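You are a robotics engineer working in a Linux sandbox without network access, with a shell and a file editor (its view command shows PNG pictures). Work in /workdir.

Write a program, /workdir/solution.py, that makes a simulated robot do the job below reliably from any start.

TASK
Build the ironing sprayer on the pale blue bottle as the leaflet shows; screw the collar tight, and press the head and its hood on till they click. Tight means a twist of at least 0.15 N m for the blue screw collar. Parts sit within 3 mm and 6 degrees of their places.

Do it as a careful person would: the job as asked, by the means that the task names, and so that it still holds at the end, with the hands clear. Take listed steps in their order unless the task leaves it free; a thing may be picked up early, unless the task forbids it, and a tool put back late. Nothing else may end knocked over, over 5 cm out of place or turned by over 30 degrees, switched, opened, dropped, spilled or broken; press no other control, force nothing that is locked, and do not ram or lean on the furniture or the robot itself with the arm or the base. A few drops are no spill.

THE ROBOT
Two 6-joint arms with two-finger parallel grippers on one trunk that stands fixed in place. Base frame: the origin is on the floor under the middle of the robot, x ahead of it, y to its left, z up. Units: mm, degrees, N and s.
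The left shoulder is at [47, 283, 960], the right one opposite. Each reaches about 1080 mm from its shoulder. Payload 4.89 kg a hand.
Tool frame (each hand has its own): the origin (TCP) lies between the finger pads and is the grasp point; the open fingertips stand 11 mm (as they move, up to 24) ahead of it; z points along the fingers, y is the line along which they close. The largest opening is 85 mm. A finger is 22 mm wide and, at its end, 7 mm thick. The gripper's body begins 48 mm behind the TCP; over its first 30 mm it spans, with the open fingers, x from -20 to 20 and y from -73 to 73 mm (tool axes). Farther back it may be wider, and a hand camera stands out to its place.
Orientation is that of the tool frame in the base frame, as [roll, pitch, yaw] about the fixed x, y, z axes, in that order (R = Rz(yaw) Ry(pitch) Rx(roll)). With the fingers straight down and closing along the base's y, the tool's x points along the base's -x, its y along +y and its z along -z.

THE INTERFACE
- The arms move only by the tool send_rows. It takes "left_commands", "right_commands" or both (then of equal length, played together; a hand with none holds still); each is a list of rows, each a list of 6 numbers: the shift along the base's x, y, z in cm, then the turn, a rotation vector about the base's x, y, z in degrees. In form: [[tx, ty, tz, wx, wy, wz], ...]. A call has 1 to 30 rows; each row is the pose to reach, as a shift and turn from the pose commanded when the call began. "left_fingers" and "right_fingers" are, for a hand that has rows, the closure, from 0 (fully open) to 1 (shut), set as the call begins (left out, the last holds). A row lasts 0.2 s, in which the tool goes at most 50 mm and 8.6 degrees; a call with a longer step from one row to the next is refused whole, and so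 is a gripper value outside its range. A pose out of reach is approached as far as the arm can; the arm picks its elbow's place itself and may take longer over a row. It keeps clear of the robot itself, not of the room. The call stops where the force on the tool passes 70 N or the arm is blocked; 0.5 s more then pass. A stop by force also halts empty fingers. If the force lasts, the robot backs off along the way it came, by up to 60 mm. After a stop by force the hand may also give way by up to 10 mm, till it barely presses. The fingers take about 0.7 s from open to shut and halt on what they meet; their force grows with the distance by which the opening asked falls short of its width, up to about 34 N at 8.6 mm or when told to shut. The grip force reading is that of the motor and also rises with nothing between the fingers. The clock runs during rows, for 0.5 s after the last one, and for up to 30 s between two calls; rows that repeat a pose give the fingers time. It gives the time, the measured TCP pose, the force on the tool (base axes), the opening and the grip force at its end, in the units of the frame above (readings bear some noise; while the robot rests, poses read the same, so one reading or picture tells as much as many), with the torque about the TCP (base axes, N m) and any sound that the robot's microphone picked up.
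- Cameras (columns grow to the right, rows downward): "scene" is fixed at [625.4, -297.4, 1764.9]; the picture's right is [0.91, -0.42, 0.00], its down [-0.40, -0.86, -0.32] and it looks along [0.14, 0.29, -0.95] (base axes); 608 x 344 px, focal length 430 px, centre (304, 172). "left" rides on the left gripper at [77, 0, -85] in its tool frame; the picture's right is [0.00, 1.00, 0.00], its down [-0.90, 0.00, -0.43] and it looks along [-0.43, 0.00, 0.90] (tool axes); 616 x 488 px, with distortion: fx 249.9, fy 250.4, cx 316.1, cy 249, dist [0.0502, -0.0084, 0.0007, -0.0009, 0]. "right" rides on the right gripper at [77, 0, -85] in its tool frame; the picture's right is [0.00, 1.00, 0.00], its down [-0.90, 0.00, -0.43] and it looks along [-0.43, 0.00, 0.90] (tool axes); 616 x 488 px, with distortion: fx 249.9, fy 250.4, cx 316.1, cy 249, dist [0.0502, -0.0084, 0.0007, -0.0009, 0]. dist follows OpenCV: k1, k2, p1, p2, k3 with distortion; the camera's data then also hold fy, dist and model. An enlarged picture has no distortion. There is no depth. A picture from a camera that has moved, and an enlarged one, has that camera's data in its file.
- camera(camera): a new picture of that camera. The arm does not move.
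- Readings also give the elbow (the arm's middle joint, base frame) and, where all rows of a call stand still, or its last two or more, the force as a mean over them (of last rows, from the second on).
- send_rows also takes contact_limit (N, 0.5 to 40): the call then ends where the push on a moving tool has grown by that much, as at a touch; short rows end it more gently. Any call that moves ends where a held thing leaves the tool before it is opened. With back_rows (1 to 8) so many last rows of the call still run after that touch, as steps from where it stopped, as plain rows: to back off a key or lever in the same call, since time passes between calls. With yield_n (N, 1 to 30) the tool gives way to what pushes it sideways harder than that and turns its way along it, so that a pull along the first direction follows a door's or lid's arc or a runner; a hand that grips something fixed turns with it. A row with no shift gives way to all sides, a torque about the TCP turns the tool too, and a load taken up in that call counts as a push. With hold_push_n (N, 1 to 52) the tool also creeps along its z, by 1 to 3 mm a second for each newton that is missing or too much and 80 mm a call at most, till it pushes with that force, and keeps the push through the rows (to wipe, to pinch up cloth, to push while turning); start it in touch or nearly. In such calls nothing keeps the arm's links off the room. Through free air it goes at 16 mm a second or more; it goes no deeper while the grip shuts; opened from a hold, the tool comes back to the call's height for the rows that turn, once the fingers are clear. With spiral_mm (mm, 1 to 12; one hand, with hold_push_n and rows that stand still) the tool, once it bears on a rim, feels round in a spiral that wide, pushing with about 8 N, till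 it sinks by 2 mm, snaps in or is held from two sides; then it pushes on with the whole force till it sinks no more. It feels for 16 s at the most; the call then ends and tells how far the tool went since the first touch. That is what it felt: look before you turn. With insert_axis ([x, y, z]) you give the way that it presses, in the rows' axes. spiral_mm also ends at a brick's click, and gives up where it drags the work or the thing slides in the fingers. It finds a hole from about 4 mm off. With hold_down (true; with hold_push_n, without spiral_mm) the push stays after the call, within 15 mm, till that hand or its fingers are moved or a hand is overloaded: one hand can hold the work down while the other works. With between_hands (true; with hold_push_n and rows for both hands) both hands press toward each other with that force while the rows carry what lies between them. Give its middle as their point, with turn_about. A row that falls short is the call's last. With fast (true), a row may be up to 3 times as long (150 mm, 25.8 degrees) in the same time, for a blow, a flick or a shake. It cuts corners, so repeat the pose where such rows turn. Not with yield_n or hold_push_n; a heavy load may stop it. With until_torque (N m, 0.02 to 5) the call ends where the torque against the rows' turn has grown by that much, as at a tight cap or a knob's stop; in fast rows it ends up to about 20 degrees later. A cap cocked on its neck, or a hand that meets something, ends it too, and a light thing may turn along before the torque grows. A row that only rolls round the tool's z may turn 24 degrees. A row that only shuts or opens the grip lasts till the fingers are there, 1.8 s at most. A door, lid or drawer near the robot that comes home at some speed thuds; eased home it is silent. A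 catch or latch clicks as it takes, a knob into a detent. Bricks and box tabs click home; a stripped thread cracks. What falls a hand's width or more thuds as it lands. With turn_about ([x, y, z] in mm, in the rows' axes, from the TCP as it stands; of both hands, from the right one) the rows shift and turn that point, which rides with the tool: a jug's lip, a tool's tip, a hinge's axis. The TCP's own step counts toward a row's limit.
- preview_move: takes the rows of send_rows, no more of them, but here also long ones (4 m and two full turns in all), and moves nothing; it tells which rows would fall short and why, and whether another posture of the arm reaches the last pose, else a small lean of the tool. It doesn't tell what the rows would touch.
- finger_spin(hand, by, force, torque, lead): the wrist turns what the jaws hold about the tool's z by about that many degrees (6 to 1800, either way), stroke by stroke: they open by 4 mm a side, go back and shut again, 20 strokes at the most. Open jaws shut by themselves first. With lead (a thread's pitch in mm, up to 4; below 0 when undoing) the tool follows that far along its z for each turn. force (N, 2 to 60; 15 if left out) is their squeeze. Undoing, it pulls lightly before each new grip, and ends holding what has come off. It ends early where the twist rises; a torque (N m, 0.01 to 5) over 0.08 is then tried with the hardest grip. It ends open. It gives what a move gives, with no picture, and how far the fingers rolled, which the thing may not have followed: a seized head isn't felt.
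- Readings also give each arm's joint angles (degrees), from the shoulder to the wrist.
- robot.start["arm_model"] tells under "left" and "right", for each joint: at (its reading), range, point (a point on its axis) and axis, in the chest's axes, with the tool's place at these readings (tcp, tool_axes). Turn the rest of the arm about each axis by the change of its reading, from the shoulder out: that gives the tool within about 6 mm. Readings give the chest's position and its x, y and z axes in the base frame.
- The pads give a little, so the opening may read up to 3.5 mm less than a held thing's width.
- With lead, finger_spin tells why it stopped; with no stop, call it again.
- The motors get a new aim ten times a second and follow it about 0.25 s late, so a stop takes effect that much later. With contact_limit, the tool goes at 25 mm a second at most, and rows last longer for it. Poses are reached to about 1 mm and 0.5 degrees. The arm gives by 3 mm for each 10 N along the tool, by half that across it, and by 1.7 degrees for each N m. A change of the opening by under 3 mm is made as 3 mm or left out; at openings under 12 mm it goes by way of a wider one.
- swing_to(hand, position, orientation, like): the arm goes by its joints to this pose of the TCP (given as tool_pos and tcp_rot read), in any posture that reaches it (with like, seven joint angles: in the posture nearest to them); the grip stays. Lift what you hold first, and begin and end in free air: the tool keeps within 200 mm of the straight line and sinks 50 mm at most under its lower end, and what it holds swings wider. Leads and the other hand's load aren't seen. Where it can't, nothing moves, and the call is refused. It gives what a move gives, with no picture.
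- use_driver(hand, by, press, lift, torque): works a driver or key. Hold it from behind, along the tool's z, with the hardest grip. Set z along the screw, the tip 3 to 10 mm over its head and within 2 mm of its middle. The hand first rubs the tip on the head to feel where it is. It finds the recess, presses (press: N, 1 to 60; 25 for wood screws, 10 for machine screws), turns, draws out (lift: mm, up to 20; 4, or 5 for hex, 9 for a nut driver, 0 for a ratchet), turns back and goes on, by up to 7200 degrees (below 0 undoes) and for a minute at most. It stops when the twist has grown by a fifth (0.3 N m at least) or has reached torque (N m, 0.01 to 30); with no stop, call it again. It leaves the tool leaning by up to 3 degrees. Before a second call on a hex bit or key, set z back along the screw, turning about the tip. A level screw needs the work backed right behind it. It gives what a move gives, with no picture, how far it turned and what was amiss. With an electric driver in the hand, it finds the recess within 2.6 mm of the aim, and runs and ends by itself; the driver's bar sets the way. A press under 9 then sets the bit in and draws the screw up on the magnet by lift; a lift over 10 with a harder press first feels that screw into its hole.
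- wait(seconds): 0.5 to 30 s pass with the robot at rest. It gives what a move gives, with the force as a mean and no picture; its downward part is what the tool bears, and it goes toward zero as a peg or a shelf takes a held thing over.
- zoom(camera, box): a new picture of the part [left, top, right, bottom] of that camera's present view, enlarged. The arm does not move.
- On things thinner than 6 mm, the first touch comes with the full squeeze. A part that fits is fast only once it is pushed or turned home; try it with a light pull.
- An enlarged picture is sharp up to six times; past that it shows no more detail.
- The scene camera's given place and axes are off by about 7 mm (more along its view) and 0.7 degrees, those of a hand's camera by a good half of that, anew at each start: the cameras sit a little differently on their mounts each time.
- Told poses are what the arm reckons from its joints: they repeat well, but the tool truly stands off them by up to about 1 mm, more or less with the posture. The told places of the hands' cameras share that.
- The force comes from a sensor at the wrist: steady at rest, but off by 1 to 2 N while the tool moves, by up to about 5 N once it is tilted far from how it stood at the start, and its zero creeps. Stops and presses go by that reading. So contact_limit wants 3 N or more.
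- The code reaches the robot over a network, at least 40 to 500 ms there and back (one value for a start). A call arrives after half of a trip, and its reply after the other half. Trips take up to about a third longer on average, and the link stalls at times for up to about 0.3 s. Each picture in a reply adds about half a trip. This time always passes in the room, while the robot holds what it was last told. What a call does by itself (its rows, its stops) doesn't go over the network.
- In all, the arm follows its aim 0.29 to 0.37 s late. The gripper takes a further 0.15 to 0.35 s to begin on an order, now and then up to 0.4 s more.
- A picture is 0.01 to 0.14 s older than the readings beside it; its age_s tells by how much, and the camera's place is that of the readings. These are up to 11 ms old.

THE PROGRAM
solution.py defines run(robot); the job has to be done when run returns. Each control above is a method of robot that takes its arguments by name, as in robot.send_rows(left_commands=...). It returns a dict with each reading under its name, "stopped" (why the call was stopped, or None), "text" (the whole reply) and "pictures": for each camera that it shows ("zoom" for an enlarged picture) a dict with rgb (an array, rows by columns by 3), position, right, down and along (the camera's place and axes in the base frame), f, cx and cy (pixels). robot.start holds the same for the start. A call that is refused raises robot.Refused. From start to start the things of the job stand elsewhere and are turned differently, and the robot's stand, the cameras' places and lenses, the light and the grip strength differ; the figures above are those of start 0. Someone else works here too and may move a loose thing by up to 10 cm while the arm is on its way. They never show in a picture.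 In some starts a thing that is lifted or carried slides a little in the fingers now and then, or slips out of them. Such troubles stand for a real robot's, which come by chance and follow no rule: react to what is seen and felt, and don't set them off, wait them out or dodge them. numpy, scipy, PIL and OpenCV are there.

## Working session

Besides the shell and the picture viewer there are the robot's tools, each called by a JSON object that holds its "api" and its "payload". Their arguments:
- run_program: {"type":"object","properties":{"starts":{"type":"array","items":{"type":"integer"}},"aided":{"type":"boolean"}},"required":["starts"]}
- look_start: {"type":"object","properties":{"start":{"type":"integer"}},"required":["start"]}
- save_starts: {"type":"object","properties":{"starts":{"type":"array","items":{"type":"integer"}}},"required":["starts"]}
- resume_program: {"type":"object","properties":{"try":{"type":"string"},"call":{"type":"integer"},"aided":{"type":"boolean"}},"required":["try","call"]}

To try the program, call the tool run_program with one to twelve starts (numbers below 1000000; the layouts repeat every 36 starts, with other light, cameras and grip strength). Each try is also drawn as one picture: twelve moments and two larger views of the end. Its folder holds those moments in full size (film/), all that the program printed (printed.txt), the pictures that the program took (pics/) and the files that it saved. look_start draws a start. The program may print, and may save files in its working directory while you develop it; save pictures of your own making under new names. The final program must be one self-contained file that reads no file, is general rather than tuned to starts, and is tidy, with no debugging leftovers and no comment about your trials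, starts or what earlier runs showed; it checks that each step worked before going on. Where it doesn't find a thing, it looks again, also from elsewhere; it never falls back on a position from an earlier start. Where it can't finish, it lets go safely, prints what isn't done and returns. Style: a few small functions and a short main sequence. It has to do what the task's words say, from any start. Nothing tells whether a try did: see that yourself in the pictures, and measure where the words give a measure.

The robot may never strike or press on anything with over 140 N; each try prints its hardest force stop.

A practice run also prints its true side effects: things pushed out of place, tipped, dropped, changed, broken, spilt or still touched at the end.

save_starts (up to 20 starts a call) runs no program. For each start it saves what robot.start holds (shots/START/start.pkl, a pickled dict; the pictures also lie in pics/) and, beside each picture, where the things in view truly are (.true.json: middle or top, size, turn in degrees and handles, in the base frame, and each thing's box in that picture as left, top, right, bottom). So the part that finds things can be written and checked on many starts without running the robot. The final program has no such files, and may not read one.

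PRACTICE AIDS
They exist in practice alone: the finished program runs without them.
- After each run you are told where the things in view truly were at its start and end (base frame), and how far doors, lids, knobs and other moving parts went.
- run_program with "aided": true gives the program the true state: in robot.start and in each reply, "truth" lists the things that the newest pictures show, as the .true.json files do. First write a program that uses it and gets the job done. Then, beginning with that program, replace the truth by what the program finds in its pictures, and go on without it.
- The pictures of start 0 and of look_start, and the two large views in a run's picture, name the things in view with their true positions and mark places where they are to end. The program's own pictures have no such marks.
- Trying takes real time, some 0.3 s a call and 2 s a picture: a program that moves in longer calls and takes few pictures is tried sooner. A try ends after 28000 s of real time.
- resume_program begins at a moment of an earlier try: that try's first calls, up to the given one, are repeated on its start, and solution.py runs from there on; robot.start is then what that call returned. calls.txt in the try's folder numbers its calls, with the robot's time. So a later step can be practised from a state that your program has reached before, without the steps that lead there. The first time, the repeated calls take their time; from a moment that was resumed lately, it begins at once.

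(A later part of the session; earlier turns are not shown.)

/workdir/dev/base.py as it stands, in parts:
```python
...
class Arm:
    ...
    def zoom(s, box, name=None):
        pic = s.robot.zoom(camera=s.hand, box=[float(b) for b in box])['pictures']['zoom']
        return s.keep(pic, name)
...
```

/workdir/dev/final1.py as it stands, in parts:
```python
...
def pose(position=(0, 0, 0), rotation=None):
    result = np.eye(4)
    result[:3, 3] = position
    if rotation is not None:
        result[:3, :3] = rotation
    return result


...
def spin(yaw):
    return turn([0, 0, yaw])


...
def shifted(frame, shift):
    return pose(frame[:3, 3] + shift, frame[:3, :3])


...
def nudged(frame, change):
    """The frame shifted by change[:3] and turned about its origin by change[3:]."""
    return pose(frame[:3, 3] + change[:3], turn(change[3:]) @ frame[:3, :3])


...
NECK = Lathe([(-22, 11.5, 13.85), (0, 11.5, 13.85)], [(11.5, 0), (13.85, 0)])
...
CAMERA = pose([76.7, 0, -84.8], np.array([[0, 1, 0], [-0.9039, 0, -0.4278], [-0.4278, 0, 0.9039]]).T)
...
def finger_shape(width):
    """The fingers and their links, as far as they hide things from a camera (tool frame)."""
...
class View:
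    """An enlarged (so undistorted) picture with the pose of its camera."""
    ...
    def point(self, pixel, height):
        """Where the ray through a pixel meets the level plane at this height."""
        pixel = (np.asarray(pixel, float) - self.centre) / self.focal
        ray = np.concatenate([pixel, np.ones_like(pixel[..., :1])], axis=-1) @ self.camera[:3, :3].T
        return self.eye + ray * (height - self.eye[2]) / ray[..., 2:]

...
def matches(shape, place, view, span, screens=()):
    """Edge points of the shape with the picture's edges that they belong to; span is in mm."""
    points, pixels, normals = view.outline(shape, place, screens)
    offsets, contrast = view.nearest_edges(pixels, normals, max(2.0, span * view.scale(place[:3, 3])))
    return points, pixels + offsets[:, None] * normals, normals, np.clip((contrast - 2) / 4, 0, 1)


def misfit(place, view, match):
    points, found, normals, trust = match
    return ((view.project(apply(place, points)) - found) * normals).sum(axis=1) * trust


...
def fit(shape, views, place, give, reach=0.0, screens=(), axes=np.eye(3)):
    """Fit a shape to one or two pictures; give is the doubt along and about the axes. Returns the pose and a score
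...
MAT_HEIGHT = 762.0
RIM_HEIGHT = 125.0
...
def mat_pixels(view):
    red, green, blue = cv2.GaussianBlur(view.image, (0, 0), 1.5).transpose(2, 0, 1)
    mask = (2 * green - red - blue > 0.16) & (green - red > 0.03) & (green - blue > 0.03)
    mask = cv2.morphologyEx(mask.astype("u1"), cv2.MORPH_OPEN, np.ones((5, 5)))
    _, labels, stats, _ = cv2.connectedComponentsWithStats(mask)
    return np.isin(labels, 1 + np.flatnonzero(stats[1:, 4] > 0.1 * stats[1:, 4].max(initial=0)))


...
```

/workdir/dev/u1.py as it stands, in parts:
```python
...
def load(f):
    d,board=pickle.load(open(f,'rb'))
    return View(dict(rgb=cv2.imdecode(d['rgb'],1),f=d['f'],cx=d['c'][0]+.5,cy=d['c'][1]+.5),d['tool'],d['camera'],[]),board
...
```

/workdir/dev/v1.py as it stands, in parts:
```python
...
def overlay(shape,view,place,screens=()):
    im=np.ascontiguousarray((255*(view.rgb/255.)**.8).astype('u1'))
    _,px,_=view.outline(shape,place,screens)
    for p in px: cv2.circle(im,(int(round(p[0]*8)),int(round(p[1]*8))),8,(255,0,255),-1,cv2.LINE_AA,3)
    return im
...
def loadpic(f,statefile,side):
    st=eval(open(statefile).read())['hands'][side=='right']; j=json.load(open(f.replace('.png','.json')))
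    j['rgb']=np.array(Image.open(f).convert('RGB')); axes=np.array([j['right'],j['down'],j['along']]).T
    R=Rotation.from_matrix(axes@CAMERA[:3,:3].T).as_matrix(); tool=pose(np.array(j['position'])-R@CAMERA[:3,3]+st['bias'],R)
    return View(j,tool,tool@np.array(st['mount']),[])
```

{"api": "run_program", "payload": {"starts": [144,145,146,147,148,149,150,151,152,153,154,155], "aided": false}}

```text
start 144: the program ran to its end; ended at 1103 s after 599 calls; force stops 0; side effects: none; picture: runs/058_start144/film.png
truly, at the start (base frame, mm): black neck seal middle [715.0, 110.0, 774.0], turned -90.0 degrees; white pump barrel middle [641.0, 77.0, 788.0], turned 15.0 degrees; long dip tube middle [715.0, 240.0, 802.0], turned -90.0 degrees; steel return spring middle [753.0, 82.0, 774.0], turned 171.0 degrees; green pump piston middle [776.0, 26.0, 785.0], turned 33.0 degrees; yellow guide bush middle [715.0, -110.0, 774.0], turned -90.0 degrees; blue trigger middle [825.0, -119.0, 806.0], turned -90.0 degrees; red spray nozzle middle [825.0, -205.0, 784.0], turned -90.0 degrees; blue screw collar middle [797.0, -346.0, 773.0], turned 172.0 degrees; white spray head middle [715.0, -259.0, 789.0], turned -90.0 degrees; blue head hood middle [715.0, -163.0, 773.0], turned -37.0 degrees; pale blue sprayer bottle middle [835.0, 0.0, 824.0], turned -90.0 degrees; sprayer work board middle [790.0, 0.0, 794.0], turned -90.0 degrees
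truly, at the end (base frame, mm): black neck seal middle [835.0, 0.0, 885.0], turned -64.0 degrees; white pump barrel middle [835.0, 0.0, 867.0], turned 26.0 degrees; long dip tube middle [835.0, 0.0, 813.0], turned -93.0 degrees; steel return spring middle [834.0, 0.0, 865.0], turned -174.0 degrees; green pump piston middle [835.0, 1.0, 900.0], turned -21.0 degrees; yellow guide bush middle [835.0, 0.0, 892.0], turned -105.0 degrees; blue trigger middle [835.0, 26.0, 910.0], turned -92.0 degrees; red spray nozzle middle [835.0, 37.0, 929.0], turned -91.0 degrees; blue screw collar middle [835.0, 0.0, 888.0], turned 174.0 degrees; white spray head middle [835.0, 13.0, 926.0], turned -91.0 degrees; blue head hood middle [834.0, -3.0, 934.0], turned -91.0 degrees
truly, parts that move: top left built-in cupboard drawer slides from 0 (shut) to 353 (open) mm: 0 at the start, 0 to 0 on the way, 0 at the end; left built-in cupboard door turns from 0 (shut) to 108 (open) degrees: 0 at the start, 0 to 0 on the way, 0 at the end
The sprayer is built.

start 145: the program ran to its end; ended at 1118 s after 594 calls; force stops 0; side effects: none; picture: runs/058_start145/film.png
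truly, at the start (base frame, mm): black neck seal middle [665.0, 210.0, 774.0], turned -90.0 degrees; white pump barrel middle [720.0, -10.0, 788.0], turned -157.0 degrees; long dip tube middle [665.0, 340.0, 802.0], turned -90.0 degrees; steel valve ball middle [770.0, 220.0, 782.0], turned -90.0 degrees; steel return spring middle [721.0, 234.0, 774.0], turned 76.0 degrees; green pump piston middle [752.0, 153.0, 785.0], turned 178.0 degrees; yellow guide bush middle [665.0, -10.0, 774.0], turned -90.0 degrees; blue trigger middle [775.0, -19.0, 806.0], turned -90.0 degrees; red spray nozzle middle [775.0, -105.0, 784.0], turned -90.0 degrees; blue screw collar middle [758.0, -239.0, 773.0], turned 104.0 degrees; white spray head middle [665.0, -159.0, 789.0], turned -90.0 degrees; blue head hood middle [666.0, -88.0, 773.0], turned 125.0 degrees; pale blue sprayer bottle middle [785.0, 100.0, 824.0], turned -90.0 degrees; sprayer work board middle [740.0, 100.0, 794.0], turned -90.0 degrees
truly, at the end (base frame, mm): black neck seal middle [785.0, 100.0, 885.0], turned -90.0 degrees; white pump barrel middle [785.0, 101.0, 867.0], turned -151.0 degrees; long dip tube middle [785.0, 100.0, 813.0], turned -105.0 degrees; steel return spring middle [785.0, 101.0, 865.0], turned 88.0 degrees; green pump piston middle [785.0, 101.0, 900.0], turned -132.0 degrees; yellow guide bush middle [785.0, 101.0, 892.0], turned -94.0 degrees; blue trigger middle [785.0, 128.0, 911.0], turned -90.0 degrees; red spray nozzle middle [785.0, 138.0, 930.0], turned -90.0 degrees; blue screw collar middle [785.0, 100.0, 888.0], turned 106.0 degrees; white spray head middle [786.0, 113.0, 927.0], turned -90.0 degrees; blue head hood middle [786.0, 98.0, 934.0], turned -90.0 degrees
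truly, parts that move: top left built-in cupboard drawer slides from 0 (shut) to 353 (open) mm: 0 at the start, 0 to 0 on the way, 0 at the end; left built-in cupboard door turns from 0 (shut) to 108 (open) degrees: 0 at the start, 0 to 0 on the way, 0 at the end
The sprayer is built.

start 146: the program ran to its end; ended at 1093 s after 595 calls; force stops 0; side effects: none; picture: runs/058_start146/film.png
truly, at the start (base frame, mm): black neck seal middle [765.0, 160.0, 774.0], turned -90.0 degrees; white pump barrel middle [690.0, 147.0, 788.0], turned 31.0 degrees; long dip tube middle [765.0, 290.0, 802.0], turned -90.0 degrees; steel return spring middle [883.0, -11.0, 774.0], turned 125.0 degrees; green pump piston middle [825.0, 117.0, 785.0], turned -95.0 degrees; yellow guide bush middle [765.0, -60.0, 774.0], turned -90.0 degrees; blue trigger middle [875.0, -69.0, 806.0], turned -90.0 degrees; red spray nozzle middle [875.0, -155.0, 784.0], turned -90.0 degrees; blue screw collar middle [813.0, -143.0, 773.0], turned -109.0 degrees; white spray head middle [765.0, -209.0, 789.0], turned -90.0 degrees; blue head hood middle [817.0, -301.0, 773.0], turned 75.0 degrees
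truly, at the end (base frame, mm): black neck seal middle [885.0, 50.0, 885.0], turned -34.0 degrees; white pump barrel middle [885.0, 50.0, 867.0], turned 41.0 degrees; long dip tube middle [885.0, 51.0, 813.0], turned -105.0 degrees; green pump piston middle [885.0, 51.0, 900.0], turned -76.0 degrees; yellow guide bush middle [885.0, 50.0, 892.0], turned -90.0 degrees; blue trigger middle [886.0, 76.0, 912.0], turned -91.0 degrees; red spray nozzle middle [886.0, 86.0, 931.0], turned -91.0 degrees; blue screw collar middle [885.0, 50.0, 888.0], turned -116.0 degrees; white spray head middle [885.0, 61.0, 927.0], turned -91.0 degrees; blue head hood middle [885.0, 46.0, 934.0], turned -91.0 degrees
truly, parts that move: top left built-in cupboard drawer slides from 0 (shut) to 353 (open) mm: 0 at the start, 0 to 0 on the way, 0 at the end; left built-in cupboard door turns from 0 (shut) to 108 (open) degrees: 0 at the start, 0 to 0 on the way, 0 at the end; right built-in cupboard door turns from 0 (shut) to 108 (open) degrees: 0 at the start, 0 to 0 on the way, 0 at the end
The sprayer is built.

start 147: the program ran to its end; ended at 1218 s after 642 calls; force stops 0; side effects: none; picture: runs/058_start147/film.png
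truly, at the start (base frame, mm): black neck seal middle [765.0, 210.0, 774.0], turned -90.0 degrees; white pump barrel middle [688.0, 61.0, 788.0], turned -46.0 degrees; long dip tube middle [765.0, 340.0, 802.0], turned -90.0 degrees; steel return spring middle [794.0, 39.0, 774.0], turned 154.0 degrees; green pump piston middle [838.0, 225.0, 785.0], turned -23.0 degrees; yellow guide bush middle [765.0, -10.0, 774.0], turned -90.0 degrees; blue trigger middle [875.0, -19.0, 806.0], turned -90.0 degrees; red spray nozzle middle [875.0, -105.0, 784.0], turned -90.0 degrees; blue screw collar middle [806.0, -76.0, 773.0], turned -134.0 degrees; white spray head middle [765.0, -159.0, 789.0], turned -90.0 degrees; blue head hood middle [822.0, -155.0, 773.0], turned 132.0 degrees
truly, at the end (base frame, mm): black neck seal middle [885.0, 101.0, 885.0], turned -90.0 degrees; white pump barrel middle [885.0, 101.0, 867.0], turned -60.0 degrees; long dip tube middle [884.0, 101.0, 813.0], turned -88.0 degrees; green pump piston middle [885.0, 101.0, 900.0], turned 21.0 degrees; yellow guide bush middle [885.0, 101.0, 892.0], turned -95.0 degrees; blue trigger middle [885.0, 127.0, 911.0], turned -90.0 degrees; red spray nozzle middle [885.0, 138.0, 930.0], turned -90.0 degrees; blue screw collar middle [885.0, 100.0, 888.0], turned -166.0 degrees; white spray head middle [885.0, 113.0, 926.0], turned -90.0 degrees; blue head hood middle [885.0, 98.0, 934.0], turned -90.0 degrees
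truly, parts that move: top left built-in cupboard drawer slides from 0 (shut) to 353 (open) mm: 0 at the start, 0 to 0 on the way, 0 at the end; left built-in cupboard door turns from 0 (shut) to 108 (open) degrees: 0 at the start, 0 to 0 on the way, 0 at the end
The sprayer is built.

start 148: the program ran to its end; ended at 1320 s after 670 calls; force stops 0; side effects: none; picture: runs/058_start148/film.png
truly, at the start (base frame, mm): black neck seal middle [765.0, 210.0, 774.0], turned -90.0 degrees; white pump barrel middle [765.0, 275.0, 788.0], turned -90.0 degrees; long dip tube middle [765.0, 340.0, 802.0], turned -90.0 degrees; steel return spring middle [811.0, 208.0, 774.0], turned 15.0 degrees; green pump piston middle [864.0, 159.0, 785.0], turned 87.0 degrees; yellow guide bush middle [765.0, -10.0, 774.0], turned -90.0 degrees; blue trigger middle [875.0, -19.0, 806.0], turned -90.0 degrees; red spray nozzle middle [875.0, -105.0, 784.0], turned -90.0 degrees; blue screw collar middle [802.0, -246.0, 773.0], turned 169.0 degrees; white spray head middle [765.0, -159.0, 789.0], turned -90.0 degrees; blue head hood middle [825.0, -155.0, 773.0], turned 17.0 degrees
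truly, at the end (base frame, mm): black neck seal middle [885.0, 100.0, 885.0], turned 91.0 degrees; white pump barrel middle [885.0, 101.0, 867.0], turned -26.0 degrees; long dip tube middle [884.0, 101.0, 813.0], turned -97.0 degrees; steel return spring middle [884.0, 101.0, 865.0], turned -1.0 degrees; green pump piston middle [885.0, 101.0, 900.0], turned -172.0 degrees; yellow guide bush middle [885.0, 101.0, 892.0], turned -97.0 degrees; blue trigger middle [885.0, 127.0, 912.0], turned -91.0 degrees; red spray nozzle middle [885.0, 136.0, 931.0], turned -91.0 degrees; blue screw collar middle [885.0, 100.0, 888.0], turned 169.0 degrees; white spray head middle [885.0, 112.0, 927.0], turned -91.0 degrees; blue head hood middle [885.0, 96.0, 934.0], turned -91.0 degrees
truly, parts that move: top left built-in cupboard drawer slides from 0 (shut) to 353 (open) mm: 0 at the start, 0 to 0 on the way, 0 at the end; left built-in cupboard door turns from 0 (shut) to 108 (open) degrees: 0 at the start, 0 to 0 on the way, 0 at the end; right built-in cupboard door turns from 0 (shut) to 108 (open) degrees: 0 at the start, 0 to 0 on the way, 0 at the end
The sprayer is built.

start 149: the program ran to its end; ended at 1217 s after 625 calls; force stops 0; side effects: none; picture: runs/058_start149/film.png
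truly, at the start (base frame, mm): black neck seal middle [665.0, 110.0, 774.0], turned -90.0 degrees; white pump barrel middle [606.0, 134.0, 788.0], turned 65.0 degrees; long dip tube middle [665.0, 240.0, 802.0], turned -90.0 degrees; steel return spring middle [713.0, -14.0, 774.0], turned 129.0 degrees; green pump piston middle [701.0, 133.0, 785.0], turned -85.0 degrees; yellow guide bush middle [665.0, -110.0, 774.0], turned -90.0 degrees; blue trigger middle [775.0, -119.0, 806.0], turned -90.0 degrees; red spray nozzle middle [775.0, -205.0, 784.0], turned -90.0 degrees; blue screw collar middle [644.0, -177.0, 773.0], turned -105.0 degrees; white spray head middle [665.0, -259.0, 789.0], turned -90.0 degrees; blue head hood middle [792.0, -311.0, 773.0], turned 38.0 degrees; pale blue sprayer bottle middle [785.0, 0.0, 824.0], turned -90.0 degrees; sprayer work board middle [740.0, 0.0, 794.0], turned -90.0 degrees
truly, at the end (base frame, mm): black neck seal middle [785.0, 0.0, 885.0], turned 147.0 degrees; white pump barrel middle [785.0, 0.0, 867.0], turned 67.0 degrees; long dip tube middle [784.0, 0.0, 813.0], turned -122.0 degrees; steel return spring middle [784.0, 0.0, 865.0], turned 133.0 degrees; green pump piston middle [785.0, 1.0, 900.0], turned -90.0 degrees; yellow guide bush middle [785.0, 0.0, 892.0], turned -98.0 degrees; blue trigger middle [785.0, 27.0, 910.0], turned -90.0 degrees; red spray nozzle middle [784.0, 38.0, 929.0], turned -90.0 degrees; blue screw collar middle [785.0, 0.0, 888.0], turned -168.0 degrees; white spray head middle [784.0, 13.0, 926.0], turned -90.0 degrees; blue head hood middle [784.0, -2.0, 934.0], turned -90.0 degrees
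truly, parts that move: top left built-in cupboard drawer slides from 0 (shut) to 353 (open) mm: 0 at the start, 0 to 0 on the way, 0 at the end; left built-in cupboard door turns from 0 (shut) to 108 (open) degrees: 0 at the start, 0 to 0 on the way, 0 at the end
The sprayer is built.

start 150: the program ran to its end; ended at 1306 s after 636 calls; force stops 0; side effects: none; picture: runs/058_start150/film.png
truly, at the start (base frame, mm): black neck seal middle [765.0, 160.0, 774.0], turned -90.0 degrees; white pump barrel middle [765.0, 225.0, 788.0], turned -90.0 degrees; long dip tube middle [765.0, 290.0, 802.0], turned -90.0 degrees; steel return spring middle [802.0, 15.0, 774.0], turned 39.0 degrees; green pump piston middle [870.0, 138.0, 785.0], turned 164.0 degrees; yellow guide bush middle [765.0, -60.0, 774.0], turned -90.0 degrees; blue trigger middle [875.0, -69.0, 806.0], turned -90.0 degrees; red spray nozzle middle [875.0, -155.0, 784.0], turned -90.0 degrees; blue screw collar middle [787.0, -286.0, 773.0], turned 61.0 degrees; white spray head middle [765.0, -209.0, 789.0], turned -90.0 degrees; blue head hood middle [796.0, -129.0, 773.0], turned 42.0 degrees
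truly, at the end (base frame, mm): black neck seal middle [886.0, 50.0, 885.0], turned 119.0 degrees; white pump barrel middle [885.0, 50.0, 867.0], turned -31.0 degrees; long dip tube middle [886.0, 50.0, 813.0], turned -91.0 degrees; steel return spring middle [886.0, 50.0, 865.0], turned 35.0 degrees; green pump piston middle [885.0, 51.0, 900.0], turned 178.0 degrees; yellow guide bush middle [886.0, 51.0, 892.0], turned -96.0 degrees; blue trigger middle [886.0, 77.0, 911.0], turned -91.0 degrees; red spray nozzle middle [886.0, 87.0, 930.0], turned -91.0 degrees; blue screw collar middle [885.0, 50.0, 888.0], turned 47.0 degrees; white spray head middle [885.0, 63.0, 927.0], turned -91.0 degrees; blue head hood middle [885.0, 47.0, 934.0], turned -91.0 degrees
truly, parts that move: top left built-in cupboard drawer slides from 0 (shut) to 353 (open) mm: 0 at the start, 0 to 0 on the way, 0 at the end; left built-in cupboard door turns from 0 (shut) to 108 (open) degrees: 0 at the start, 0 to 0 on the way, 0 at the end; right built-in cupboard door turns from 0 (shut) to 108 (open) degrees: 0 at the start, 0 to 0 on the way, 0 at the end
The sprayer is built.

start 151: the program ran to its end; ended at 1535 s after 723 calls; force stops 0; side effects: none; picture: runs/058_start151/film.png
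truly, at the start (base frame, mm): black neck seal middle [765.0, 160.0, 774.0], turned -90.0 degrees; white pump barrel middle [740.0, 84.0, 788.0], turned 68.0 degrees; long dip tube middle [765.0, 290.0, 802.0], turned -90.0 degrees; steel valve ball middle [870.0, 170.0, 782.0], turned -90.0 degrees; steel return spring middle [820.0, 52.0, 774.0], turned -162.0 degrees; green pump piston middle [896.0, 135.0, 785.0], turned -29.0 degrees; yellow guide bush middle [765.0, -60.0, 774.0], turned -90.0 degrees; red spray nozzle middle [875.0, -155.0, 784.0], turned -90.0 degrees; blue screw collar middle [829.0, -312.0, 773.0], turned -38.0 degrees; white spray head middle [765.0, -209.0, 789.0], turned -90.0 degrees; blue head hood middle [827.0, -202.0, 773.0], turned -12.0 degrees; pale blue sprayer bottle middle [885.0, 50.0, 824.0], turned -90.0 degrees; sprayer work board middle [840.0, 50.0, 794.0], turned -90.0 degrees
truly, at the end (base frame, mm): black neck seal middle [885.0, 50.0, 885.0], turned -91.0 degrees; white pump barrel middle [885.0, 50.0, 867.0], turned 76.0 degrees; long dip tube middle [885.0, 50.0, 813.0], turned -101.0 degrees; steel return spring middle [885.0, 50.0, 865.0], turned -157.0 degrees; green pump piston middle [885.0, 51.0, 900.0], turned -11.0 degrees; yellow guide bush middle [885.0, 50.0, 892.0], turned -92.0 degrees; blue trigger middle [885.0, 76.0, 912.0], turned -91.0 degrees; red spray nozzle middle [885.0, 86.0, 931.0], turned -91.0 degrees; blue screw collar middle [885.0, 50.0, 888.0], turned -30.0 degrees; white spray head middle [885.0, 62.0, 927.0], turned -91.0 degrees; blue head hood middle [885.0, 46.0, 934.0], turned -91.0 degrees
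truly, parts that move: top left built-in cupboard drawer slides from 0 (shut) to 353 (open) mm: 0 at the start, 0 to 0 on the way, 0 at the end; left built-in cupboard door turns from 0 (shut) to 108 (open) degrees: 0 at the start, 0 to 0 on the way, 0 at the end; right built-in cupboard door turns from 0 (shut) to 108 (open) degrees: 0 at the start, 0 to 0 on the way, 0 at the end
Trouble: the hood is not where it was seen
The sprayer is built.

start 152: the program ran to its end; ended at 1185 s after 652 calls; force stops 0; side effects: none; picture: runs/058_start152/film.png
truly, at the start (base frame, mm): black neck seal middle [815.0, 160.0, 774.0], turned -90.0 degrees; white pump barrel middle [737.0, 156.0, 788.0], turned 72.0 degrees; long dip tube middle [815.0, 290.0, 802.0], turned -90.0 degrees; steel valve ball middle [920.0, 170.0, 782.0], turned -90.0 degrees; steel return spring middle [884.0, 24.0, 774.0], turned -95.0 degrees; green pump piston middle [866.0, 126.0, 785.0], turned -57.0 degrees; yellow guide bush middle [815.0, -60.0, 774.0], turned -90.0 degrees; blue trigger middle [925.0, -69.0, 806.0], turned -90.0 degrees; red spray nozzle middle [925.0, -155.0, 784.0], turned -90.0 degrees; blue screw collar middle [846.0, -144.0, 773.0], turned 103.0 degrees; white spray head middle [815.0, -209.0, 789.0], turned -90.0 degrees; blue head hood middle [896.0, -297.0, 773.0], turned 32.0 degrees
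truly, at the end (base frame, mm): black neck seal middle [935.0, 50.0, 885.0], turned -32.0 degrees; white pump barrel middle [935.0, 50.0, 867.0], turned 80.0 degrees; long dip tube middle [935.0, 50.0, 813.0], turned -97.0 degrees; green pump piston middle [935.0, 50.0, 900.0], turned -6.0 degrees; yellow guide bush middle [935.0, 50.0, 892.0], turned -100.0 degrees; blue trigger middle [935.0, 76.0, 912.0], turned -90.0 degrees; red spray nozzle middle [935.0, 86.0, 932.0], turned -90.0 degrees; blue screw collar middle [935.0, 50.0, 888.0], turned -154.0 degrees; white spray head middle [935.0, 61.0, 927.0], turned -90.0 degrees; blue head hood middle [935.0, 46.0, 934.0], turned -90.0 degrees
truly, parts that move: top left built-in cupboard drawer slides from 0 (shut) to 353 (open) mm: 0 at the start, 0 to 0 on the way, 0 at the end; left built-in cupboard door turns from 0 (shut) to 108 (open) degrees: 0 at the start, 0 to 0 on the way, 0 at the end
The sprayer is built.

start 153: the program ran to its end; ended at 1287 s after 613 calls; force stops 0; side effects: none; picture: runs/058_start153/film.png
truly, at the start (base frame, mm): black neck seal middle [715.0, 260.0, 774.0], turned -90.0 degrees; white pump barrel middle [650.0, 221.0, 788.0], turned 77.0 degrees; long dip tube middle [715.0, 390.0, 802.0], turned -90.0 degrees; steel valve ball middle [820.0, 270.0, 782.0], turned -90.0 degrees; steel return spring middle [753.0, 184.0, 774.0], turned -91.0 degrees; green pump piston middle [799.0, 299.0, 785.0], turned -132.0 degrees; yellow guide bush middle [715.0, 40.0, 774.0], turned -90.0 degrees; blue trigger middle [825.0, 31.0, 806.0], turned -90.0 degrees; red spray nozzle middle [825.0, -55.0, 784.0], turned -90.0 degrees; blue screw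 collar middle [763.0, -72.0, 773.0], turned 147.0 degrees; white spray head middle [715.0, -109.0, 789.0], turned -90.0 degrees; blue head hood middle [710.0, -216.0, 773.0], turned 45.0 degrees; pale blue sprayer bottle middle [835.0, 150.0, 824.0], turned -90.0 degrees; sprayer work board middle [790.0, 150.0, 794.0], turned -90.0 degrees
truly, at the end (base frame, mm): black neck seal middle [835.0, 150.0, 885.0], turned -59.0 degrees; white pump barrel middle [835.0, 150.0, 867.0], turned 80.0 degrees; long dip tube middle [835.0, 150.0, 813.0], turned -104.0 degrees; steel return spring middle [835.0, 150.0, 865.0], turned -92.0 degrees; green pump piston middle [835.0, 151.0, 900.0], turned -111.0 degrees; yellow guide bush middle [835.0, 150.0, 892.0], turned -94.0 degrees; blue trigger middle [835.0, 177.0, 911.0], turned -91.0 degrees; red spray nozzle middle [835.0, 187.0, 931.0], turned -91.0 degrees; blue screw collar middle [835.0, 150.0, 888.0], turned 141.0 degrees; white spray head middle [835.0, 162.0, 927.0], turned -91.0 degrees; blue head hood middle [834.0, 147.0, 934.0], turned -91.0 degrees
truly, parts that move: top left built-in cupboard drawer slides from 0 (shut) to 353 (open) mm: 0 at the start, 0 to 0 on the way, 0 at the end; left built-in cupboard door turns from 0 (shut) to 108 (open) degrees: 0 at the start, 0 to 0 on the way, 0 at the end; right built-in cupboard door turns from 0 (shut) to 108 (open) degrees: 0 at the start, 0 to 0 on the way, 0 at the end
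The sprayer is built.

start 154: the program ran to its end; ended at 1171 s after 644 calls; force stops 0; side effects: none; picture: runs/058_start154/film.png
truly, at the start (base frame, mm): black neck seal middle [715.0, 110.0, 774.0], turned -90.0 degrees; white pump barrel middle [693.0, 39.0, 788.0], turned -126.0 degrees; long dip tube middle [715.0, 240.0, 802.0], turned -90.0 degrees; steel valve ball middle [820.0, 120.0, 782.0], turned -90.0 degrees; steel return spring middle [857.0, 120.0, 774.0], turned -117.0 degrees; green pump piston middle [790.0, -68.0, 785.0], turned -28.0 degrees; yellow guide bush middle [715.0, -110.0, 774.0], turned -90.0 degrees; blue trigger middle [825.0, -119.0, 806.0], turned -90.0 degrees; red spray nozzle middle [825.0, -205.0, 784.0], turned -90.0 degrees; blue screw collar middle [762.0, -198.0, 773.0], turned 152.0 degrees; white spray head middle [715.0, -259.0, 789.0], turned -90.0 degrees; blue head hood middle [762.0, -304.0, 773.0], turned -21.0 degrees; pale blue sprayer bottle middle [835.0, 0.0, 824.0], turned -90.0 degrees; sprayer work board middle [790.0, 0.0, 794.0], turned -90.0 degrees
truly, at the end (base frame, mm): black neck seal middle [835.0, 0.0, 885.0], turned -90.0 degrees; white pump barrel middle [835.0, 0.0, 867.0], turned -120.0 degrees; long dip tube middle [835.0, 0.0, 813.0], turned -103.0 degrees; steel valve ball middle [835.0, 0.0, 854.0], turned -82.0 degrees; steel return spring middle [835.0, 0.0, 865.0], turned -118.0 degrees; green pump piston middle [835.0, 1.0, 900.0], turned -34.0 degrees; yellow guide bush middle [835.0, 0.0, 892.0], turned -98.0 degrees; blue trigger middle [836.0, 27.0, 911.0], turned -91.0 degrees; red spray nozzle middle [836.0, 37.0, 931.0], turned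 -90.0 degrees; blue screw collar middle [835.0, 0.0, 888.0], turned 140.0 degrees; white spray head middle [835.0, 12.0, 927.0], turned -91.0 degrees; blue head hood middle [835.0, -3.0, 934.0], turned -91.0 degrees
truly, parts that move: top left built-in cupboard drawer slides from 0 (shut) to 353 (open) mm: 0 at the start, 0 to 0 on the way, 0 at the end; left built-in cupboard door turns from 0 (shut) to 108 (open) degrees: 0 at the start, 0 to 0 on the way, 0 at the end
The sprayer is built.

start 155: the program ran to its end; ended at 105 s after 58 calls; force stops 0; side effects: none; picture: runs/058_start155/film.png
truly, at the start (base frame, mm): black neck seal middle [715.0, 110.0, 774.0], turned -90.0 degrees; white pump barrel middle [777.0, -78.0, 788.0], turned -44.0 degrees; long dip tube middle [715.0, 240.0, 802.0], turned -90.0 degrees; steel valve ball middle [820.0, 120.0, 782.0], turned -90.0 degrees; steel return spring middle [764.0, 143.0, 774.0], turned 131.0 degrees; green pump piston middle [750.0, 69.0, 785.0], turned -122.0 degrees; yellow guide bush middle [715.0, -110.0, 774.0], turned -90.0 degrees; blue trigger middle [825.0, -119.0, 806.0], turned -90.0 degrees; red spray nozzle middle [825.0, -205.0, 784.0], turned -90.0 degrees; blue screw collar middle [767.0, -142.0, 773.0], turned 143.0 degrees; white spray head middle [715.0, -259.0, 789.0], turned -90.0 degrees; blue head hood middle [819.0, -306.0, 773.0], turned -14.0 degrees
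truly, at the end (base frame, mm): black neck seal middle [715.0, 110.0, 774.0], turned -90.0 degrees; white pump barrel middle [777.0, -78.0, 788.0], turned -44.0 degrees; long dip tube middle [715.0, 240.0, 802.0], turned -90.0 degrees; steel return spring middle [764.0, 143.0, 774.0], turned 131.0 degrees; green pump piston middle [750.0, 69.0, 785.0], turned -122.0 degrees; yellow guide bush middle [715.0, -110.0, 774.0], turned -90.0 degrees; blue trigger middle [825.0, -119.0, 806.0], turned -90.0 degrees; red spray nozzle middle [825.0, -205.0, 784.0], turned -90.0 degrees; blue screw collar middle [767.0, -142.0, 773.0], turned 143.0 degrees; white spray head middle [715.0, -259.0, 789.0], turned -90.0 degrees; blue head hood middle [819.0, -306.0, 773.0], turned -14.0 degrees
Trouble: the board with the bottle is not seen
Not done: put on the seal; put on the barrel; put on the dip tube; put on the ball; put on the spring; put on the piston; put on the bush; put on the collar; screw the collar tight; press on the head; slide on the trigger; slide on the nozzle; press on the hood; set the head straight
```

```bash
cd /workdir; ls runs/058_start155/pics | head -80 | tr '\n' ' '; cut -c1-160 runs/058_start155/calls.txt | head -64; cat dev/mont.py
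```

```text
000_left.json 000_left.png 000_right.json 000_right.png 000_scene.json 000_scene.png 002_zoom.json 002_zoom.png 005_zoom.json 005_zoom.png 009_zoom.json 009_zoom.png 011_zoom.json 011_zoom.png 014_zoom.json 014_zoom.png 016_zoom.json 016_zoom.png 019_zoom.json 019_zoom.png 021_zoom.json 021_zoom.png 024_zoom.json 024_zoom.png 026_zoom.json 026_zoom.png 030_zoom.json 030_zoom.png 033_zoom.json 033_zoom.png 035_zoom.json 035_zoom.png 038_zoom.json 038_zoom.png 040_zoom.json 040_zoom.png 042_zoom.json 042_zoom.png 045_zoom.json 045_zoom.png 047_zoom.json 047_zoom.png 051_zoom.json 051_zoom.png 054_zoom.json 054_zoom.png 056_zoom.json 056_zoom.png 059_zoom.json 059_zoom.png 061_zoom.json 061_zoom.png 063_zoom.json 063_zoom.png 1 2.3 s send_rows
2 2.5 s zoom
3 5.0 s send_rows
4 5.2 s zoom
5 8.8 s send_rows
6 11.9 s send_rows
7 12.1 s zoom
8 14.7 s send_rows
9 14.8 s zoom
10 17.4 s send_rows
11 17.6 s zoom
12 21.7 s send_rows
13 21.9 s zoom
14 23.8 s send_rows
15 24.1 s zoom
16 26.1 s send_rows
17 26.2 s zoom
18 33.5 s send_rows
19 33.7 s zoom
20 36.5 s send_rows
21 36.6 s zoom
22 39.8 s send_rows
23 42.9 s send_rows
24 43.1 s zoom
25 45.6 s send_rows
26 45.8 s zoom
27 48.3 s send_rows
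28 48.5 s zoom
29 52.8 s send_rows
30 53.0 s zoom
31 54.9 s send_rows
32 55.0 s zoom
33 57.0 s send_rows
34 57.1 s zoom
35 64.0 s send_rows
36 64.2 s zoom
37 67.9 s send_rows
38 68.1 s zoom
39 72.1 s send_rows
40 75.2 s send_rows
41 75.4 s zoom
42 77.9 s send_rows
43 78.1 s zoom
44 80.6 s send_rows
45 80.8 s zoom
46 84.9 s send_rows
47 85.1 s zoom
48 87.0 s send_rows
49 87.2 s zoom
50 89.1 s send_rows
51 89.3 s zoom
52 92.5 s send_rows
53 94.1 s send_rows
54 95.2 s send_rows
55 96.8 s send_rows
56 102.0 s send_rows
57 103.8 s send_rows
58 105.3 s send_rows
import sys
from PIL import Image
def mont(files,out,cols,scale=1.0,rot=0):
    ims=[Image.open(f).convert('RGB').rotate(rot) for f in files]
    ims=[i.resize((int(i.width*scale),int(i.height*scale)),Image.LANCZOS) for i in ims]
    w=max(i.width for i in ims);h=max(i.height for i in ims)
    W=Image.new('RGB',(w*cols,h*((len(ims)+cols-1)//cols)))
    for k,i in enumerate(ims): W.paste(i,(w*(k%cols),h*(k//cols)))
    W.save(out)
if __name__=='__main__':
    mont(sys.argv[5:],sys.argv[1],int(sys.argv[2]),float(sys.argv[3]),int(sys.argv[4]))
```

View /workdir/runs/058_start155/film.png

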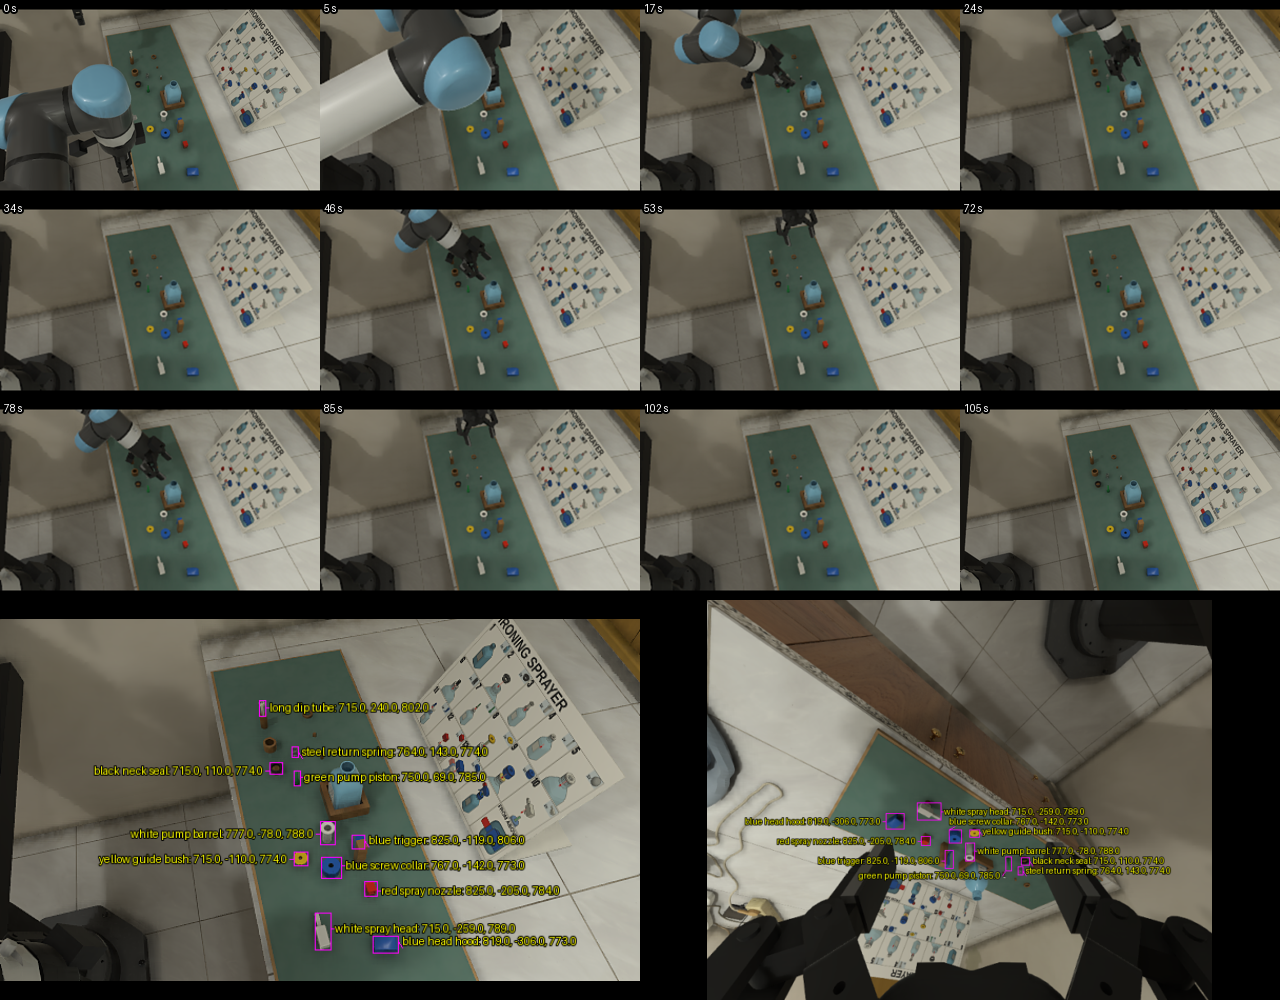

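```bash
cd /workdir; P=runs/058_start155/pics; python dev/mont.py /tmp/m.png 3 0.65 0 $P/009_zoom.png $P/011_zoom.png $P/014_zoom.png $P/016_zoom.png $P/019_zoom.png $P/021_zoom.png
```

```text
(no output)
```

View /tmp/m.png

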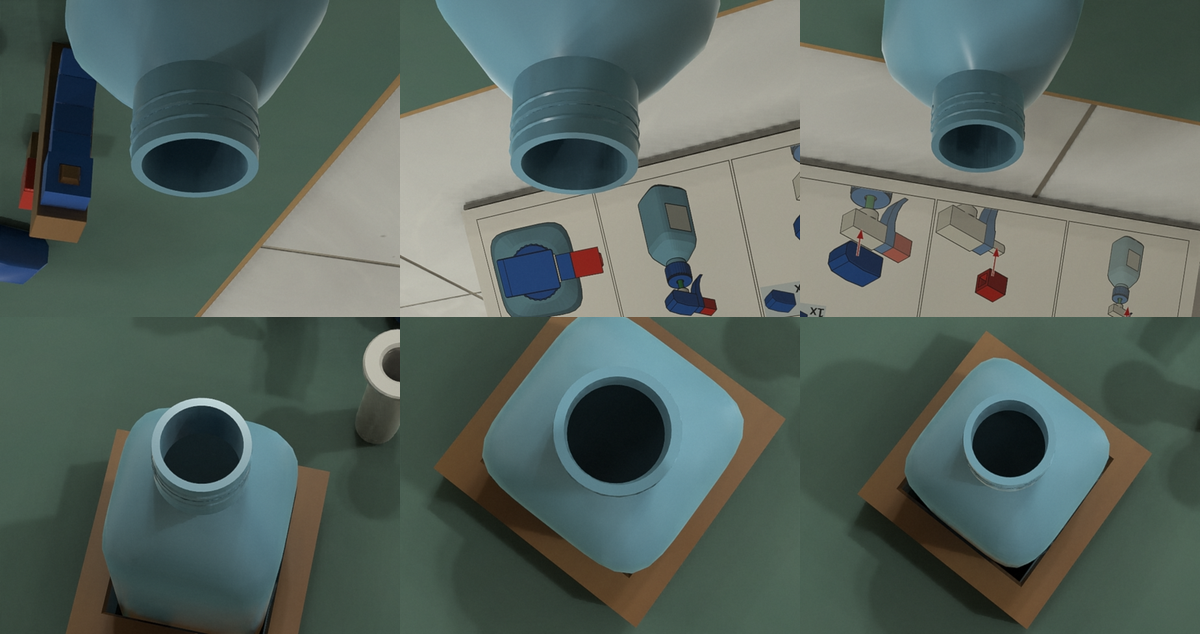

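```bash
cd /workdir; cat > dev/c1.py <<'P'
from v1 import *
def pic(f):
    j=json.load(open(f.replace('.png','.json'))); j['rgb']=np.array(Image.open(f).convert('RGB')); axes=np.array([j['right'],j['down'],j['along']]).T
    R=Rotation.from_matrix(axes@CAMERA[:3,:3].T).as_matrix(); tool=pose(np.array(j['position'])-R@CAMERA[:3,3],R)
    return View(j,tool,tool@CAMERA,[(finger_shape(85.3),tool)])
def rough(fs):
    points=[]
    for f in fs:
        view=pic(f); points+=view.point(np.argwhere(mat_pixels(view))[::7,::-1],MAT_HEIGHT)[:,:2].tolist()
    middle,sides,angle=cv2.minAreaRect(np.float32(points))
    return pose([*middle,MAT_HEIGHT],spin((angle+45)%90-45))@pose([45,0,RIM_HEIGHT]),sides
if __name__=='__main__':
    fs=sorted(glob.glob(f'runs/{sys.argv[1]}/pics/*zoom.png'))
    rim,sides=rough(fs[:2]); print(rim[:3,3],sides)
    views=[pic(f) for f in fs[2:8]]; values=np.zeros(9)
    def residuals(values):
        for view in views: view.camera=view.tool@CAMERA@nudged(pose(),values[:6])
        errors=[misfit(shifted(rim,values[6:]),view,match) for view,match in found]
        return np.r_[np.concatenate(errors),values[:3]/4,values[3:6]/0.4]
    rows=[]
    for doubt,reach,fewest in ((5,15,3),(2,4,4),(1,0,5)):
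        fits=[fit(NECK,[view],shifted(rim,values[6:]),[doubt]*3+[0]*3,reach) for view in views]
        print([(round(s,2),p[:3,3].round(1).tolist()) for p,s in fits])
        rows.append(np.hstack([overlay(NECK,v,p)[94:394,158:458] for v,(p,s) in zip(views,fits)]))
        found=[(view,matches(NECK,seen,view,0.2)) for view,(seen,score) in zip(views,fits) if score>0.65]
        if not found: break
        values=least_squares(residuals,values,loss="soft_l1",f_scale=0.7).x; residuals(values); print(values, rim[:3,3]+values[6:])
    Image.fromarray(np.vstack(rows)).resize((1500,250*len(rows))).save('/tmp/m.png')
P
python dev/c1.py 058_start155
```

```text
[835.13   6.78 887.  ] (327.68487548828125, 892.917236328125)
[(0.49, [834.6, 6.0, 888.1]), (0.5, [832.8, 3.5, 888.9]), (0.99, [843.8, 1.3, 879.1]), (0.54, [835.9, 0.8, 888.6]), (0.36, [838.6, -3.7, 891.1]), (0.4, [838.2, -0.6, 884.2])]
[ 0.   -0.   -0.   -0.27 -0.05 -0.1   9.73 -5.51 -6.89] [844.86   1.26 880.11]
[(0.3, [841.1, -2.6, 882.6]), (0.99, [843.8, -4.6, 882.5]), (0.98, [844.9, 1.3, 880.1]), (0.26, [840.2, -1.3, 878.7]), (0.22, [840.9, -0.5, 880.6]), (0.33, [840.7, -1.3, 878.4])]
[-0.59 -1.16 -8.66 -0.42  0.13 -0.27  1.65 -7.75 -2.54] [836.78  -0.97 884.46]
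[(1.0, [836.4, -1.0, 884.2]), (0.97, [836.7, -1.0, 884.5]), (0.99, [836.9, -0.9, 884.4]), (0.52, [836.8, -0.2, 884.2]), (0.9, [837.2, -2.2, 885.0]), (0.35, [836.9, -1.2, 884.5])]
[ -1.37   0.55 -10.14  -0.36   0.34   0.26   1.22  -7.33  -0.87] [836.36  -0.55 886.13]
```

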